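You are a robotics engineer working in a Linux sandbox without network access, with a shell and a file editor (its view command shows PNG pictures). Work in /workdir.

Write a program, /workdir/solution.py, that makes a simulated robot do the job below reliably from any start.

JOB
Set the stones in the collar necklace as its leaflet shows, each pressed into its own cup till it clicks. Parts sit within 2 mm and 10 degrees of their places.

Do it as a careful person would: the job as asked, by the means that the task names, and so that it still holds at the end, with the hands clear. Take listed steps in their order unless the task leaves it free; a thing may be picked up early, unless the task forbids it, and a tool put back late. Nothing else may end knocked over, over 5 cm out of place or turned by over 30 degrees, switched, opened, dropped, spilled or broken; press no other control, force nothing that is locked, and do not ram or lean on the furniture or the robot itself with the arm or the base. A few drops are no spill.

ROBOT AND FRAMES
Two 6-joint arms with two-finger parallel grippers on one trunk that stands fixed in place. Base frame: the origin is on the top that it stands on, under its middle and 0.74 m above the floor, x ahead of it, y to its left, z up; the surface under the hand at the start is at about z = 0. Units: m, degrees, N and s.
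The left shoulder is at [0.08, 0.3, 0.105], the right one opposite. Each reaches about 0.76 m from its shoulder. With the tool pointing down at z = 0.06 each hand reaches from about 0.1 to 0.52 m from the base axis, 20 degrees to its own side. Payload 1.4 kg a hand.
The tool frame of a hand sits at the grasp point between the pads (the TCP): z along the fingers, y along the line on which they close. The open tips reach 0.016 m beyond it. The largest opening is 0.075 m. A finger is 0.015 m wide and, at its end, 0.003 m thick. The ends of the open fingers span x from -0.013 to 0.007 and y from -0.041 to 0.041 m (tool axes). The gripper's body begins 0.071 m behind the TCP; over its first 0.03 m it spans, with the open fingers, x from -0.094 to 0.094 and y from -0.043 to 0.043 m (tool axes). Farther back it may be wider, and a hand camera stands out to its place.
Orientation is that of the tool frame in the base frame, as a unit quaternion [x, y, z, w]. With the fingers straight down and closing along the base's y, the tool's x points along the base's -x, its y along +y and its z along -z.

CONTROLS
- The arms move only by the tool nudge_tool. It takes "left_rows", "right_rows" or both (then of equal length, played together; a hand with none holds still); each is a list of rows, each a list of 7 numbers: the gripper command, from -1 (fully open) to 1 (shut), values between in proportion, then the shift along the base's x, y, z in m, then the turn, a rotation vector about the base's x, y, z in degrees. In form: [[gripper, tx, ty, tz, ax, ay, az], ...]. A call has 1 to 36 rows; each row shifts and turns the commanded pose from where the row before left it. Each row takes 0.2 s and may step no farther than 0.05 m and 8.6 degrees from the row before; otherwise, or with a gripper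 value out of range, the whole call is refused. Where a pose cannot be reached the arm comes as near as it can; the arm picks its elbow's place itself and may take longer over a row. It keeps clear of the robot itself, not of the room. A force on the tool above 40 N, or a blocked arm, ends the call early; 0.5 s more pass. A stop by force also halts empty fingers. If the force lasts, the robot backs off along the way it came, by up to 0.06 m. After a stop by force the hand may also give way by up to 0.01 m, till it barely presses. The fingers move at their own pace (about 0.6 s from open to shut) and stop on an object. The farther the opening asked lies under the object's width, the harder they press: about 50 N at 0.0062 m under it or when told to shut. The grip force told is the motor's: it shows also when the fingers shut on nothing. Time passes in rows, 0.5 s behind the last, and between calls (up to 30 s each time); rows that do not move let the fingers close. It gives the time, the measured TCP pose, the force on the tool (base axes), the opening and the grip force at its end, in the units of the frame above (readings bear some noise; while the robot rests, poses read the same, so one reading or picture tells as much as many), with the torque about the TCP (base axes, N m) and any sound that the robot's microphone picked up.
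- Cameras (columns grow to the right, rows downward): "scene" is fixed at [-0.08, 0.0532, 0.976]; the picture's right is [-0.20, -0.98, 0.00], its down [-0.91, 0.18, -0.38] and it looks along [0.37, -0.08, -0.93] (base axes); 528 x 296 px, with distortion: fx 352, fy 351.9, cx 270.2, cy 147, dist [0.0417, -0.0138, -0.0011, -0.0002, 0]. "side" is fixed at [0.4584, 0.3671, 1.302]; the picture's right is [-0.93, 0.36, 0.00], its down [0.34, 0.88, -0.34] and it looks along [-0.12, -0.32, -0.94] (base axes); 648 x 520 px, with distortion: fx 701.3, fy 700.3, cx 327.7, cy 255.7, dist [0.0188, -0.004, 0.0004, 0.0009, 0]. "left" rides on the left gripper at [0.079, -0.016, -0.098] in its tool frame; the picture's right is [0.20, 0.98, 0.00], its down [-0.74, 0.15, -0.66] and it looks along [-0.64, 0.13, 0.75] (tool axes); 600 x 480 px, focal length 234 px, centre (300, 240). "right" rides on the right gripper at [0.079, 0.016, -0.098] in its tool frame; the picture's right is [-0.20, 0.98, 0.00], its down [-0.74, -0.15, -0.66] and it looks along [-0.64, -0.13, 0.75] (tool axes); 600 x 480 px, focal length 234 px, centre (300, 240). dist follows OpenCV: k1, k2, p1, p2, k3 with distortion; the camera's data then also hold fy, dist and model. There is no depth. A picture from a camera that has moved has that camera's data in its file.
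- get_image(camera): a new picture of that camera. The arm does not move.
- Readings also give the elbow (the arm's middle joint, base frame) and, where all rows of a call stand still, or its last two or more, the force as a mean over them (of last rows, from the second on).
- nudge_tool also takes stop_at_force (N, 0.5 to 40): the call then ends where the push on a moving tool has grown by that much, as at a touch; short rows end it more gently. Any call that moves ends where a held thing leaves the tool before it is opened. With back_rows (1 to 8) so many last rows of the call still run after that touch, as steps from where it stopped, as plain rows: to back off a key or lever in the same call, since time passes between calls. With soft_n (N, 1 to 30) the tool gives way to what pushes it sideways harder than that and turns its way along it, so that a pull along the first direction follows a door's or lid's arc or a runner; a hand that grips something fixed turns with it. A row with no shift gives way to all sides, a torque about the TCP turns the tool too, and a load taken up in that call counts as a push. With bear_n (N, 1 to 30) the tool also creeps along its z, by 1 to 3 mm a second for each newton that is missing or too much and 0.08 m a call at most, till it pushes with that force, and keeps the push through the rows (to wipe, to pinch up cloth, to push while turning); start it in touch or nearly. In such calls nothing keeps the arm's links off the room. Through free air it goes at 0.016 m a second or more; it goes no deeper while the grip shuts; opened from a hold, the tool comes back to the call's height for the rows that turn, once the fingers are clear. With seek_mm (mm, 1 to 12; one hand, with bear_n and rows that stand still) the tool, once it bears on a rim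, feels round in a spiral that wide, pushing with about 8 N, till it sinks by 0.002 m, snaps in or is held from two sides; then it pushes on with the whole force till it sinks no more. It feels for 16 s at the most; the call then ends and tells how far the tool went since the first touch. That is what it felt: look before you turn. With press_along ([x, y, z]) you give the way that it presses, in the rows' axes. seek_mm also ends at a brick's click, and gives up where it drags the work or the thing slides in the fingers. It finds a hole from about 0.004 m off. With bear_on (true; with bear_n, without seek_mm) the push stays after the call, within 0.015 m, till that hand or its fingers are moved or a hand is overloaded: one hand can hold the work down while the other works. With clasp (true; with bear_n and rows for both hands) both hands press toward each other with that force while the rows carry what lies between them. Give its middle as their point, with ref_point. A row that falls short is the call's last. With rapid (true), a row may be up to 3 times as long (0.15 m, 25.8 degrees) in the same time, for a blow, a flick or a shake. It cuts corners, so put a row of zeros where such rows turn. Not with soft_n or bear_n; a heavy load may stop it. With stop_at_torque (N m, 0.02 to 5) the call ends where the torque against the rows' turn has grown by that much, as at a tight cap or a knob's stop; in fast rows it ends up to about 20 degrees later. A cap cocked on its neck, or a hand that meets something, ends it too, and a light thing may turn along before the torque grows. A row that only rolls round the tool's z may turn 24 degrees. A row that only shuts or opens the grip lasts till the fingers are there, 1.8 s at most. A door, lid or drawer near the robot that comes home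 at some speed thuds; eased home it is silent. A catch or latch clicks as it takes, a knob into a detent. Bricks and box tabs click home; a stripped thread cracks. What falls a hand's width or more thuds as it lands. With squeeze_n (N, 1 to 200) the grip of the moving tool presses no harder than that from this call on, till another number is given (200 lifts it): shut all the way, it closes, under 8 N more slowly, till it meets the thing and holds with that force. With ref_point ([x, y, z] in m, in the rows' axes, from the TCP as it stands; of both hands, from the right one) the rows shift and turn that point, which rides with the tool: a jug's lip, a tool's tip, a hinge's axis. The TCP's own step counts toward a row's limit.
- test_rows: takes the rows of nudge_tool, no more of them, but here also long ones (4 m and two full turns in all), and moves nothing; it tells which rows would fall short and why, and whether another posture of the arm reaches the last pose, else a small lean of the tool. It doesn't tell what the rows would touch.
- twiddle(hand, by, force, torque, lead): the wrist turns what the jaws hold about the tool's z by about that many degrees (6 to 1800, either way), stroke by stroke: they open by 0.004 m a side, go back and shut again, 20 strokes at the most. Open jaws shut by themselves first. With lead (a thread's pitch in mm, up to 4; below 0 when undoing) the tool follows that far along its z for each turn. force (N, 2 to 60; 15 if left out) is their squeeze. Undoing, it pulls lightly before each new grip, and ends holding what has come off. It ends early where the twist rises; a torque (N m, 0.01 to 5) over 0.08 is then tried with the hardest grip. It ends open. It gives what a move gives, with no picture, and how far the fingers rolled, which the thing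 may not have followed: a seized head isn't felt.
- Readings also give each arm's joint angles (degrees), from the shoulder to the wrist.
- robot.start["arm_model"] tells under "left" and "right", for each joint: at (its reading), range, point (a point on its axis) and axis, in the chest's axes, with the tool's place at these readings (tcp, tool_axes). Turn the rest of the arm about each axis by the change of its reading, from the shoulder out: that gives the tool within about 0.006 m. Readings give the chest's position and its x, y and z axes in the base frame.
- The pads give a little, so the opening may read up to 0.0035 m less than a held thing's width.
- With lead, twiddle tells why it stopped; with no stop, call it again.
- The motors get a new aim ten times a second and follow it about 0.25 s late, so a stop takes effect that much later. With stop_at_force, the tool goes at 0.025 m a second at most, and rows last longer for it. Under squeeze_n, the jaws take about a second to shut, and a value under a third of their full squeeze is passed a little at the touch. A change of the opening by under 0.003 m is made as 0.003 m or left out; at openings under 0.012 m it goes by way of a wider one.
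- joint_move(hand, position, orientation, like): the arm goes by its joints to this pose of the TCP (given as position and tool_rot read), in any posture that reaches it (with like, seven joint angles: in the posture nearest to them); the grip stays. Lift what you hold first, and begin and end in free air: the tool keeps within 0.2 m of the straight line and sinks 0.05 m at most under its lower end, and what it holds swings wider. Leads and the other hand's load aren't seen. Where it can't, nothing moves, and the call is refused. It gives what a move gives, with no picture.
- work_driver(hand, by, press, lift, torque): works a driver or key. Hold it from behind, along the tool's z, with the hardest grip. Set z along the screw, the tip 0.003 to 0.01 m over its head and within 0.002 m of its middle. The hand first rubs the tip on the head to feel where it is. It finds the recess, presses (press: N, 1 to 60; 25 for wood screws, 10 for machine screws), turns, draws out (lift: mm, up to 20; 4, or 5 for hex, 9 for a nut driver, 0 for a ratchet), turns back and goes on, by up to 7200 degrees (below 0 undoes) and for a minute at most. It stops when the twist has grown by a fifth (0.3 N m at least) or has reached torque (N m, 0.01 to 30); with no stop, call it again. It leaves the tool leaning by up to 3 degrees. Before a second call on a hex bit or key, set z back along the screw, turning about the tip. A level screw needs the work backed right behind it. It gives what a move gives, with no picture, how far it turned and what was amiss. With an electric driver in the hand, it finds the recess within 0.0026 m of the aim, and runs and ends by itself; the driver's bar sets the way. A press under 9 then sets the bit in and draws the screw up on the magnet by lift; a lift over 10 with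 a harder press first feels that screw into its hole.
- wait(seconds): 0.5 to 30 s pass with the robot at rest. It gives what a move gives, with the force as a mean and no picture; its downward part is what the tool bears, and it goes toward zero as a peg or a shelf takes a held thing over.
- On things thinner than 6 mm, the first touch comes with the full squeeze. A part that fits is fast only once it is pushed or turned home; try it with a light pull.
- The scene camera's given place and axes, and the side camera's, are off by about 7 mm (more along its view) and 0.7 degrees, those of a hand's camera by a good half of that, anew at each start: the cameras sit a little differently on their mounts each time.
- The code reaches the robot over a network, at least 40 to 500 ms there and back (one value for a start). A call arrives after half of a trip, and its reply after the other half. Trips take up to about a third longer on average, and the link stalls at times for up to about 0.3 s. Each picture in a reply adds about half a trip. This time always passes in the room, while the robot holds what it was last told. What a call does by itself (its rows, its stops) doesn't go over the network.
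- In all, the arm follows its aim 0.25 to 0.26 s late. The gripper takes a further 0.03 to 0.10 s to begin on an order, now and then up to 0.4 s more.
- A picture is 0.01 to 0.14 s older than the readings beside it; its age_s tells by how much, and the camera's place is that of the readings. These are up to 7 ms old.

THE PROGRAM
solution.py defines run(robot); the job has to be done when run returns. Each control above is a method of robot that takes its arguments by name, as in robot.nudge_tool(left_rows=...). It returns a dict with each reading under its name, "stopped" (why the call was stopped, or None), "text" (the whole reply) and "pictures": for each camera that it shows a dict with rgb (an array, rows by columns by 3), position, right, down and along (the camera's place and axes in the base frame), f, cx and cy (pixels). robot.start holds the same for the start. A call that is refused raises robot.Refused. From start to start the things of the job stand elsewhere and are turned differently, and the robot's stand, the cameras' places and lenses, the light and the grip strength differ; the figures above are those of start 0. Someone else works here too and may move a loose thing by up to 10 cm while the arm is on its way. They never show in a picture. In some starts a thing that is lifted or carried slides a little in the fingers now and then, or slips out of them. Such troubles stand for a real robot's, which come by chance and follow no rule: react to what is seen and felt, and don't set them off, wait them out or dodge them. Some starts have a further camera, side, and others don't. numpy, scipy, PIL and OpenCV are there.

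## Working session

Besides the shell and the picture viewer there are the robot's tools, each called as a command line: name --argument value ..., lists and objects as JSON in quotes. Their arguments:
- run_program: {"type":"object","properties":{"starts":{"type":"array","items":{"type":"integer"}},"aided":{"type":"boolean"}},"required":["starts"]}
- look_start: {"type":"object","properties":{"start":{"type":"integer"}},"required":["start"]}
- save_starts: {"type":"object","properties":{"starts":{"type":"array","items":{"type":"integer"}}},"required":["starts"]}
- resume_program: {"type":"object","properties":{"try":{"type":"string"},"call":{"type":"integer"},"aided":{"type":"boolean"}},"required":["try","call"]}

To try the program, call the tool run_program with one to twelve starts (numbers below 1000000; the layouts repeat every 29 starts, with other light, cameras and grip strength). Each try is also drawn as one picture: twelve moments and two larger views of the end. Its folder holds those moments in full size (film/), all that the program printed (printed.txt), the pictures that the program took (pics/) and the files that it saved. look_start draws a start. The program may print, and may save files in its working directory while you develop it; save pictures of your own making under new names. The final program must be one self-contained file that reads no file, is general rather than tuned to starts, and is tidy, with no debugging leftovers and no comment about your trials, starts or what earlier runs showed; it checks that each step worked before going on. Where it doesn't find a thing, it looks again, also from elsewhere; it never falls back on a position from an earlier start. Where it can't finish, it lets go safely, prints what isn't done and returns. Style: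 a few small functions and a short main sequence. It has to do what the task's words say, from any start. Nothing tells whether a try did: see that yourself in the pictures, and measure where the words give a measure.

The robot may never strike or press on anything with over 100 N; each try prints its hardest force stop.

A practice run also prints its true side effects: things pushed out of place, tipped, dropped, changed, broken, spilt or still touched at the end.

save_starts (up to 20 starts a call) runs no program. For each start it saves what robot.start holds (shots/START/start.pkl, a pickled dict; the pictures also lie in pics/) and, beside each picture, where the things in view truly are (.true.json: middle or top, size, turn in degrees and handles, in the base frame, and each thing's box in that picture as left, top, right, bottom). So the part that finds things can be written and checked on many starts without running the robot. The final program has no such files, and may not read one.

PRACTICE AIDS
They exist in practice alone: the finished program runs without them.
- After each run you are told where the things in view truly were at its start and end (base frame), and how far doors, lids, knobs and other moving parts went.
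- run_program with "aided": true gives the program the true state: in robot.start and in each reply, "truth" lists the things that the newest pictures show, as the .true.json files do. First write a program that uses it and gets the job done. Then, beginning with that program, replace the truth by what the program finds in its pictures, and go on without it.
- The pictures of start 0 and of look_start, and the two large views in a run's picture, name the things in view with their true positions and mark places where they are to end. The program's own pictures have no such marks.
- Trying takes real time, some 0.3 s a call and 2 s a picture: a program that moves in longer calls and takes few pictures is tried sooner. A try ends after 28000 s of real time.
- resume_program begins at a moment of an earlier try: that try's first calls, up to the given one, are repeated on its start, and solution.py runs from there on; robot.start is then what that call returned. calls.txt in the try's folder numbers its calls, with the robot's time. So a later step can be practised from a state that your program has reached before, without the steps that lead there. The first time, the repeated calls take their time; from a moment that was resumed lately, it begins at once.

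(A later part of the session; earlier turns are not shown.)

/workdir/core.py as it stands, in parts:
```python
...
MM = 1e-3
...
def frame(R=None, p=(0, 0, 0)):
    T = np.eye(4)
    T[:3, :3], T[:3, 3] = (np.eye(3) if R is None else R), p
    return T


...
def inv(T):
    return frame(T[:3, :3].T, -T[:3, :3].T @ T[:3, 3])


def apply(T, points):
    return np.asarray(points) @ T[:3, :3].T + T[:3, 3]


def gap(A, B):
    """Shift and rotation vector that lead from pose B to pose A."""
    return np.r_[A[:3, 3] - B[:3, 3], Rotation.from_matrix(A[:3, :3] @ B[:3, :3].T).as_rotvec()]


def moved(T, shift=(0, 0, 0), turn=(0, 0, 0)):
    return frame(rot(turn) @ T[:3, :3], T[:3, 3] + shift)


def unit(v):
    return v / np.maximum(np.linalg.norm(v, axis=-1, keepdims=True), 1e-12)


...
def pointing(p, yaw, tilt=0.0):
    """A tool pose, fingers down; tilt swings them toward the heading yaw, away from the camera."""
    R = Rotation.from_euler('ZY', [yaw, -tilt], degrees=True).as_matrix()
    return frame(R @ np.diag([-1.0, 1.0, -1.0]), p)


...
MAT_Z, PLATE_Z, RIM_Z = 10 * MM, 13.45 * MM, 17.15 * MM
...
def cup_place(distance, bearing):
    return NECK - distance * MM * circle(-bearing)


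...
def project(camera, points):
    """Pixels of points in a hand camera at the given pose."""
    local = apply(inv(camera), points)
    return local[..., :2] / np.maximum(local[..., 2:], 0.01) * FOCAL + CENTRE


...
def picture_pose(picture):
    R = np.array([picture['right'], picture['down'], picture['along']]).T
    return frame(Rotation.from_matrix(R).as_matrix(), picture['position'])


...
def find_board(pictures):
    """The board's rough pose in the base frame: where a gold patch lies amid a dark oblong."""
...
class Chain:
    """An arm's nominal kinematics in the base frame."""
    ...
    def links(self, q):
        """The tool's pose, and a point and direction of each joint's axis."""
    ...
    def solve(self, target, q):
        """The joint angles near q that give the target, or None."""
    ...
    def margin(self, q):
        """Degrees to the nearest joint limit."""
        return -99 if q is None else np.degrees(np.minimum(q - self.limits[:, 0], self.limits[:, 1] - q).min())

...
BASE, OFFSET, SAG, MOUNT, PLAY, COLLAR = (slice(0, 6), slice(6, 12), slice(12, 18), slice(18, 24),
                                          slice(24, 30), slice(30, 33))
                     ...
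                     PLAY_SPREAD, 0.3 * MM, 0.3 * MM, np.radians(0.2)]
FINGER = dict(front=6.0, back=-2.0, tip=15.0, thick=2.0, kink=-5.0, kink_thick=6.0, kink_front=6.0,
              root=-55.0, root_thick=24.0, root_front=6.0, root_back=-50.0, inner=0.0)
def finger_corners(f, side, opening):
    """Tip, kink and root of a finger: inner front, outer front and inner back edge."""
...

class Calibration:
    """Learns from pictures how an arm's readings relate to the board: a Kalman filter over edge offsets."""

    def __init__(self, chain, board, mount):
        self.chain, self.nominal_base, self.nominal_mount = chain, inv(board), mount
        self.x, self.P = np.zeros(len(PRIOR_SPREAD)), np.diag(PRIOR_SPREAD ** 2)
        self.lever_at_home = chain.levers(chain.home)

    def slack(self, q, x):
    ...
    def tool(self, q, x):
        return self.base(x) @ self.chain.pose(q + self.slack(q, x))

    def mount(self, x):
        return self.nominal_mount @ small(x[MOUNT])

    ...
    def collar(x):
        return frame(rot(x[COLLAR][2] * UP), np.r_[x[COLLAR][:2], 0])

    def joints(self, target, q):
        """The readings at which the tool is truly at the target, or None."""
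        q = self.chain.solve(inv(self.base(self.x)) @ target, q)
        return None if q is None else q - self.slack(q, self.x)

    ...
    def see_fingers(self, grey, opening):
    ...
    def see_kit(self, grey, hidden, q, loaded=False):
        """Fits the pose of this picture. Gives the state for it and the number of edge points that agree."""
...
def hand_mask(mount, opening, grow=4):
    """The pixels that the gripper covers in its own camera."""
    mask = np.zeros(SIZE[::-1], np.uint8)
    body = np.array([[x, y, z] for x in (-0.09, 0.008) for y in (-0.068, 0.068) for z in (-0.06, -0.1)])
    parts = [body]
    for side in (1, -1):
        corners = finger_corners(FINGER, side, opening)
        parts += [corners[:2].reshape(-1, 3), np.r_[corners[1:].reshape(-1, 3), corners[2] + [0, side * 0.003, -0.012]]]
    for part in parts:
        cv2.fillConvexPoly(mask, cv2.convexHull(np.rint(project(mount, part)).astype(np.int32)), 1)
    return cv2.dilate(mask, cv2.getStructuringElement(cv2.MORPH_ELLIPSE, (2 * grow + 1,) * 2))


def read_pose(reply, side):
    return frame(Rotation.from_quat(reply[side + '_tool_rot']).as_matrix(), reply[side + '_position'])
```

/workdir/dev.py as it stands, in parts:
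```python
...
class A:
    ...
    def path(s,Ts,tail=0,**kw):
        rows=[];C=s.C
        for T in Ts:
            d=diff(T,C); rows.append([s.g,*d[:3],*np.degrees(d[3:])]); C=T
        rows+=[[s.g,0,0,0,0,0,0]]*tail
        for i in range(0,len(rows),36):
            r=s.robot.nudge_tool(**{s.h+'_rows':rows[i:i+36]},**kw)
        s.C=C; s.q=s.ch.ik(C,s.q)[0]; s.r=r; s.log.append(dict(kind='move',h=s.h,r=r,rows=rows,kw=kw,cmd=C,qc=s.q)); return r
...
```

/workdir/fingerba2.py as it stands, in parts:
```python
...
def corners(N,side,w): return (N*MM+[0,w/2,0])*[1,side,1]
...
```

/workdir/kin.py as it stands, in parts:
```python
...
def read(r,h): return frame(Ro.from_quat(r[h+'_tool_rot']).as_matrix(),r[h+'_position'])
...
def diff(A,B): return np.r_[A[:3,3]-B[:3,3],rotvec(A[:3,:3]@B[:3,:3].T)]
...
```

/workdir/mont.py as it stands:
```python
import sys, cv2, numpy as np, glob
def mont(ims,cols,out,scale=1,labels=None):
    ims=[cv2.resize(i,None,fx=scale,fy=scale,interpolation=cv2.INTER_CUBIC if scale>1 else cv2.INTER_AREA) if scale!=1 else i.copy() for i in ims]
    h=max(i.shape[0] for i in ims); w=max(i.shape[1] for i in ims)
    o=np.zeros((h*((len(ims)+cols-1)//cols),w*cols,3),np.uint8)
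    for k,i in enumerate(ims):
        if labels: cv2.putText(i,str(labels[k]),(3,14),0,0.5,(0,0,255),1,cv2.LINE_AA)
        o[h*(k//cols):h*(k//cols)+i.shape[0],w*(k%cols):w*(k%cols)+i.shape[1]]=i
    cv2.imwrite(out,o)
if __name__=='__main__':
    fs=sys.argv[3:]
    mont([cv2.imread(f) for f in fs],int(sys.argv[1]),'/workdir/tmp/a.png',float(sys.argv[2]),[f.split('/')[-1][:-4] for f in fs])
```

```bash
cd /workdir
python3 - <<'E'
s=open('core.py').read()
a=s.index("FINGER = dict("); b=s.index("class Calibration")
s=s[:a]+'''# A finger's tip, kink and root in the tool frame, from the pad's plane: inner front, outer front, inner back corner.
FINGER = np.array([[[6.2, -0.2, 15.38], [6.2, 2.68, 15.38], [-5.37, -0.26, 15.38]],
                   [[6.2, 0.8, -11.73], [6.21, 7.47, -11.73], [-29.55, 0.86, -11.73]],
                   [[6.5, 2.9, -45.0], [6.54, 21.21, -45.0], [-60.56, 3.23, -45.0]]]) * MM


def finger(side, opening):
    return (FINGER + [0, opening / 2, 0]) * [1, side, 1]


def finger_edges(mount, opening):
    """Points on the fingers' outline in the tool frame, and their image normals toward the dark."""
    points, normals = [], []
    for side in (1, -1):
        tip, kink, root = finger(side, opening)
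        lines = [(tip[1], kink[1], 10), (kink[1], root[1], 12), (tip[0], tip[1], 3)]
        if side * mount[1, 3] < opening / 2 - 4 * MM:
            lines += [(kink[2], tip[2], 8), (root[2], kink[2], 10)]
        for a, b, count in lines:
            t = np.linspace(0.15, 0.85, count) if count > 3 else np.full(count, 0.5)
            way = unit(np.diff(project(mount, np.array([a, b])), axis=0))
            points.append(a + t[:, None] * (b - a))
            normals.append(np.repeat(way[:, ::-1] * [-side, side], count, 0))
    return np.vstack(points), np.vstack(normals)


'''+s[b:]
s=s.replace('''        corners = finger_corners(FINGER, side, opening)
        parts += [corners[:2].reshape(-1, 3), np.r_[corners[1:].reshape(-1, 3), corners[2] + [0, side * 0.003, -0.012]]]
''','''        tip, kink, root = finger(side, opening)
        parts += [np.r_[tip, kink], np.r_[kink, root, root + [0, side * 0.007, -0.02]]]
''')
s+='''

# ---------------------------------------------------------------- a hand

STICTION = np.radians([0.2, 0.7, 0.6, 0.4, 0.5, 0.4])
WIDEST = 0.075


class View:
    """A hand camera's picture with the poses that go with it."""

    def __init__(self, rgb, tool, mount, collar, opening, agreeing):
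        self.rgb, self.tool, self.mount, self.collar = rgb, tool, mount, collar
        self.camera, self.opening, self.agreeing = tool @ mount, opening, agreeing


class Hand:
    def __init__(self, robot, side):
        self.robot, self.side, self.reply = robot, side, robot.start
        self.chain = Chain(robot.start, side)
        self.aim = self.q = self.chain.home
        self.grip = -1.0
        self.calibration = None

    def reading(self, name):
        return self.reply[f'{self.side}_{name}']

    def play(self, path, rest=0, **options):
        """Runs through joint postures, a row each. Gives the last reply."""
        poses = [self.chain.pose(q) for q in [self.aim, *path]]
        steps = [gap(b, a) for a, b in zip(poses, poses[1:])] + [np.zeros(6)] * rest
        rows = [[self.grip, *step[:3].tolist(), *np.degrees(step[3:]).tolist()] for step in steps]
        for k in range(0, len(rows), 36):
            self.reply = self.robot.nudge_tool(**{self.side + '_rows': rows[k:k + 36]}, **options)
            if self.reply['stopped']:
                break
        self.aim = path[-1] if len(path) else self.aim
        self.q = self.chain.solve(read_pose(self.reply, self.side), self.aim)
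        if self.reply['stopped'] or 'bear_n' in options:
            self.aim = self.q
        return self.reply

    def between(self, a, b, step=0.03):
        """Postures evenly spaced from a to b."""
        d = gap(self.chain.pose(b), self.chain.pose(a))
        count = int(np.ceil(max(np.linalg.norm(d[:3]) / step, np.degrees(np.abs(b - a).sum()) / 18,
                                np.degrees(np.linalg.norm(d[3:])) / 6.5, 1)))
        return list(np.linspace(a, b, count + 1)[1:])

    def shiver(self, q, count=14):
        """A dying swing about q: it leaves the sticking joints near the middle of their friction."""
        pose, points, axes = self.chain.links(q)
        levers = np.cross(axes, pose[:3, 3] - points) * STICTION[:, None] * [1, 1, 2]
        signs = min(((1, 1, a, b, c, 1) for a in (1, -1) for b in (1, -1) for c in (1, -1)),
                    key=lambda s: np.linalg.norm(s @ levers))
        low, high = self.chain.limits.T
        return [np.clip(q + STICTION * signs * 2.2 * (1 - k / count) * (-1) ** k, low + 0.01, high - 0.01)
                for k in range(count + 1)]

    def set_opening(self, opening):
        self.grip = float(np.clip(1 - 2 * opening / WIDEST, -1, 1))

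    def pose(self):
        return self.calibration.tool(self.q, self.calibration.x)

    def picture(self):
        return self.robot.get_image(camera=self.side)['pictures'][self.side]

    def look(self, loaded=False, cover=()):
        rgb, opening, c = self.picture()['rgb'], self.reading('grip_width'), self.calibration
        hidden = hand_mask(c.mount(c.x), opening)
        x, agreeing = c.see_kit(rgb.mean(2, dtype=np.float32), hidden, self.q, loaded)
        return View(rgb, c.tool(self.q, x), c.mount(x), c.collar(x), opening, agreeing)
'''
open('core.py','w').write(s)
E
cat > xdev.py <<'E'
"dev helpers on top of core"
import pickle, core, time, atexit
from core import *
np.set_printoptions(linewidth=200,suppress=True,precision=1)
LOG=[]
_look=Hand.look
def look(self,*a,tag='',**k):
    v=_look(self,*a,**k); v.tag=tag; v.side=self.side; v.reply=self.reply; v.q=self.q; LOG.append(v); return v
Hand.look=look
def save(): pickle.dump(LOG,open('log.pkl','wb'))
def load(n,s=None):
    import glob
    return pickle.load(open(glob.glob(f'/workdir/runs/{n:03d}_start{"*" if s is None else s}/log.pkl')[0],'rb'))
def go(h,T,shiver=False,step=0.03,**kw):
    q=h.calibration.joints(T,h.aim)
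    if h.chain.margin(q)<0.5: print('unreachable',T[:3,3]*1000,h.chain.margin(q)); return None
    return h.play(h.between(h.aim,q,step)+(h.shiver(q) if shiver else []),**kw)
def setup(robot,sides=('left','right')):
    st=robot.start; B=find_board(list(st['pictures'].values())); H={}
    for side in sides:
        h=H[side]=Hand(robot,side); sg=1 if side=='left' else -1
        c=h.calibration=Calibration(h.chain,B,inv(read_pose(st,side))@picture_pose(st['pictures'][side]))
        b=inv(B)
        go(h,b@pointing([0.28,sg*0.25,0.11],-sg*30,10))
        go(h,b@pointing([0.14,sg*0.12,0.08],-sg*90,-5))
        for w in (0.075,0.03):
            h.set_opening(w); h.play([],rest=3); ok=c.see_fingers(h.picture()['rgb'].mean(2,dtype=np.float32),h.reading('grip_width'))
            if not ok: print('fingers?')
        n=[]
        for p,yaw,tilt in (([-0.05,sg*0.04,0.1],-sg*60,10),([0.0,sg*0.02,0.07],sg*20,10),([-0.02,0,0.08],-sg*110,25),([-0.02,sg*0.05,0.07],-sg*30,-10)):
            go(h,pointing(p,yaw,tilt)); n.append(h.look(tag='cal').agreeing)
        print(side,n,c.mount(c.x)[:3,3]*1000,np.degrees(c.x[OFFSET]))
        go(h,pointing([-0.05,sg*0.25,0.1],0,10))
    return H
def things(robot):
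    r=robot.get_image(camera='side')['truth']; return r
def settle(h,T,tol=0.8*MM,tries=4,quiet=False,tag=''):
    aimT=T
    for k in range(tries):
        go(h,aimT,shiver=True); v=h.look(tag=tag); e=gap(T,v.tool)
        if not quiet: print('  settle',e[:3]*1000,np.degrees(e[3:]),v.agreeing)
        if np.linalg.norm(e[:3])<tol: break
        aimT=moved(aimT,e[:3]*(1 if k==0 else 0.7),e[3:]*.7)
    return v
def extra(r): return {k:v for k,v in r.items() if not k.startswith(('left','right','chest')) and k not in('text','pictures','truth','time_s') and v is not None}
E
cat > solution.py <<'E'
import sys; sys.path.insert(0,'/workdir')
from xdev import *
def run(robot):
    h=setup(robot,['left'])['left']; bc=np.array([0.36,0.03,0])
    for name,p,yaw,cup,cyaw,w in (('teal',[0.336,0.241],0,(78,46),-46,0.016),('red',[0.294,0.195],0,(78,23),-23,0.016),('purple',[0.225,0.193],11+45-90,(116,19),-45,0.017)):
        p=np.r_[p,0.01]-bc
        h.set_opening(0.03)
        for y,t in ((-80,25),(40,35),(0,0)):
            go(h,pointing(p+[0,0,0.06],yaw+y,t)); go(h,pointing(p+[0,0,0.04],yaw+y,t)); h.look(tag='stone '+name);go(h,pointing(p+[0,0,0.06],yaw+y,t))
        G=pointing(p+[0,0,0.0154+0.0055],yaw)
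        go(h,moved(G,[0,0,0.02])); v=settle(h,G,tag='pregrasp')
        h.set_opening(0); r=h.play([],rest=4); print('grip',h.reading('grip_width'),h.reading('gripper_force')); v=h.look(tag='grasped',loaded=True)
        held=inv(v.tool)@frame(None,p); held[1,3]=0; print('held',held[:3,3]*1000)
        go(h,moved(G,[0,0,0.04])); h.look(tag='lifted')
        C=pointing(np.r_[cup_place(*cup),RIM_Z+0.005],cyaw); C[:3,3]-=C[:3,:3]@held[:3,3]
        go(h,moved(C,[0,0,0.025])); v=settle(h,C,tag='hover')
        t0=h.reply['time_s']
        r=h.play([],rest=5,bear_n=25,seek_mm=3); print(extra(r),h.reading('wrist_force'),h.reading('grip_width'),r['time_s']-t0)
        v=h.look(tag='pressed',loaded=True); print('stone at',apply(v.tool,held[:3,3])*1000,cup_place(*cup)*1000,np.degrees(gap(v.tool,C)[3:]),v.agreeing)
        print([ (np.array(t['centre'])*1000-bc*1000,t['tilt'],t['yaw'],t['foot_top_z']) for t in things(robot) if t['name'].startswith(name) and abs(t['centre'][1]-0.08)<0.05])
        h.set_opening(w+0.008); r=h.play([],rest=3); print(extra(r)); h.look(tag='released',loaded=True)
        go(h,moved(C,[0,0,0.025])); print('cmd offset',gap(h.chain.pose(h.q),h.chain.pose(h.aim))[:3]*1000); h.look(tag='after'); h.aim=h.q
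    save()
E
```

```text
(no output)
```

run_program --starts '[12]' --aided true

```text
start 12: the program ran to its end; ended at 244 s after 125 calls; force stops 1, the hardest at 46 N; side effects: none; picture: runs/009_start12/film.png
truly, at the start (base frame, m): teal round stone middle [0.336, 0.241, 0.018], turned 15.0 degrees; teal round stone middle [0.486, 0.167, 0.018], turned 126.0 degrees; teal round stone middle [0.474, -0.128, 0.018], turned 53.0 degrees; red round stone middle [0.294, 0.195, 0.018], turned 16.0 degrees; red round stone middle [0.404, -0.127, 0.018], turned -46.0 degrees; white round stone middle [0.357, -0.277, 0.008], turned 70.0 degrees; white round stone middle [0.488, -0.163, 0.018], turned -15.0 degrees; purple square stone middle [0.496, 0.23, 0.017], turned 0.0 degrees; purple square stone middle [0.225, 0.193, 0.017], turned 11.0 degrees; green square stone middle [0.3, -0.14, 0.017], turned 70.0 degrees; green square stone middle [0.413, 0.241, 0.017], turned -76.0 degrees; blue oval stone middle [0.165, 0.236, 0.008], turned -31.0 degrees; pink drop stone middle [0.203, -0.056, 0.008], turned -50.0 degrees; teal t-shirt middle [0.356, -0.512, 0.036], its own corners (two of the hem, then the upper outer ends) [[0.36, -0.591, 0.005], [0.352, -0.519, 0.005], [0.454, -0.463, 0.005], [0.279, -0.567, 0.005]], the middle of its top edge [0.379, -0.428, 0.009], 20% lying open; white basket middle [0.365, -0.515, 0.043], turned 0.0 degrees; black project board middle [0.36, 0.03, 0.01], turned -90.0 degrees
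truly, at the end (base frame, m): teal round stone middle [0.329, 0.097, 0.028], turned -116.0 degrees; teal round stone middle [0.486, 0.167, 0.018], turned 126.0 degrees; teal round stone middle [0.474, -0.128, 0.018], turned 53.0 degrees; red round stone middle [0.356, 0.235, 0.018], turned 16.0 degrees; red round stone middle [0.404, -0.127, 0.018], turned -46.0 degrees; white round stone middle [0.357, -0.277, 0.008], turned 70.0 degrees; white round stone middle [0.488, -0.163, 0.018], turned -15.0 degrees; purple square stone middle [0.496, 0.23, 0.017], turned 0.0 degrees; purple square stone middle [0.222, 0.19, 0.017], turned 11.0 degrees; green square stone middle [0.3, -0.14, 0.017], turned 70.0 degrees; green square stone middle [0.413, 0.241, 0.017], turned -76.0 degrees; blue oval stone middle [0.165, 0.236, 0.008], turned -31.0 degrees; pink drop stone middle [0.203, -0.056, 0.008], turned -50.0 degrees; collar necklace middle [0.275, 0.08, 0.02], turned -159.0 degrees; black project board middle [0.36, 0.03, 0.01], turned -90.0 degrees; teal t-shirt middle [0.356, -0.512, 0.036], its own corners (two of the hem, then the upper outer ends) [[0.36, -0.591, 0.005], [0.352, -0.519, 0.005], [0.454, -0.463, 0.005], [0.279, -0.567, 0.005]], the middle of its top edge [0.379, -0.428, 0.009], 20% lying open
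unreachable [-20.  50.  70.] 0.3657023466429475
left [340, 355, 475, 476] [  85.2  -15.  -104.8] [-0.1 -0.7  0.5 -2.  -1.4 -1. ]
  settle [-0.1  2.1 -0.1] [0.2 0.1 0.3] 117
  settle [ 0.1 -0.5 -0. ] [ 0.1 -0.1  0. ] 112
grip 0.0143 57.4
held [-0.2  0.  21.1]
  settle [-0.6 -0.3 -1. ] [ 0.1  0.4 -0.3] 411
  settle [0.3 0.2 2.3] [ 0.1 -0.2 -0. ] 417
  settle [0.7 0.2 1.3] [-0.  -0.3  0.1] 410
  settle [ 0.8 -0.1 -0.2] [-0.1 -0.2  0.1] 414
{'the left tool went since the first touch': [-0.0001, 0.0003, -0.0002]} [-2.8, 0.5, 9.3] 0.0143 18.700000000000003
stone at [ 9.6 55.6 12.4] [ 7.8 56.1] [-1.2 -2.  -0.1] 0
[(array([ 9., 56., 22.]), 2, -31.0, [0.014, 0.029])]
{}
cmd offset [ -2.5   4.6 -23. ]
  settle [-0.6  1.4  0.7] [ 0.4 -0.1  0. ] 246
  settle [-0.1  0.1  0. ] [ 0.1 -0.1  0.1] 241
grip 0.0 42.3
held [ 0.2  0.  20.9]
  settle [-2.9  0.3  1.7] [ 0.2 -0.1 -0.2] 407
  settle [ 0.5 -0.1  0.6] [-0.1 -0.2 -0.1] 390
{'the left tool went since the first touch': [-0.0001, -0.0001, 0.0]} [-3.8, 2.9, 9.1] 0.0 19.200000000000017
stone at [-9.4 29.6  8.7] [-9.8 30.5] [-0.7 -0.7 -0.5] 407
[]
{}
cmd offset [  1.5   0.1 -27.7]
  settle [ 16.7 -21.5 -18.3] [  2.8 -21.7  48.5] 26
  settle [ 26.7 -22.8 -21.5] [ -3.4 -13.6  16.1] 45
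  settle [ 31.  -23.6 -21.1] [-5.  -8.9  5.4] 36
  settle [ 39.9 -28.  -27.3] [ -6.2 -10.9   4.4] 28
grip 0.0047 58.0
held [-52.5   0.   34.7]
  settle [-11.3   9.1  11.5] [ 2.2  2.1 -0.2] 0
  settle [ 0.1 -0.6  1. ] [0.6 0.7 0. ] 0
  settle [-0.2  1.  -0.8] [0.2 0.5 0. ] 0
  settle [-0.   0.5  0.6] [0.1 0.  0.1] 0
{'the left tool went since the first touch': [-0.0001, 0.0001, -0.0004], 'stops so far': '1, the hardest at 46 N'} [-2.5, 0.2, 8.9] 0.0043 19.099999999999994
stone at [-47.7  37.2   5.1] [-47.7  37.8] [-0.8 -0.1 -0.4] 0
[]
{'stops so far': '1, the hardest at 46 N'}
cmd offset [  3.4   2.6 -16.2]
```

```bash
cd /workdir; cat > show.py <<'E'
from xdev import *
from mont import mont
import sys
def crop(v,half=(70,60),c=(300,205)): return v.rgb[c[1]-half[1]:c[1]+half[1],c[0]-half[0]:c[0]+half[0],::-1]
if __name__=='__main__':
    L=load(int(sys.argv[1]),sys.argv[2] if sys.argv[2]!='-' else None); a,b=int(sys.argv[3]),int(sys.argv[4])
    V=L[a:b]; mont([crop(v) for v in V],6,'/workdir/tmp/a.png',2.2,[f'{k+a} {v.tag}' for k,v in enumerate(V)])
E
python3 show.py 9 - 4 22; grep -n "" runs/009_start12/calls.txt | sed -n 38,56p
```

```text
38:38 61.8 s get_image
39:39 65.9 s nudge_tool
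40:40 66.1 s get_image
41:41 70.2 s nudge_tool
42:42 70.4 s get_image
43:43 74.5 s nudge_tool
44:44 74.8 s get_image
45:45 93.2 s nudge_tool
46:46 93.5 s get_image
47:47 93.8 s get_image
48:48 95.5 s nudge_tool
49:49 95.7 s get_image
50:50 96.9 s nudge_tool
51:51 97.2 s get_image
52:52 100.4 s nudge_tool
53:53 101.4 s nudge_tool
54:54 101.6 s get_image
55:55 102.7 s nudge_tool
56:56 107.2 s nudge_tool
```

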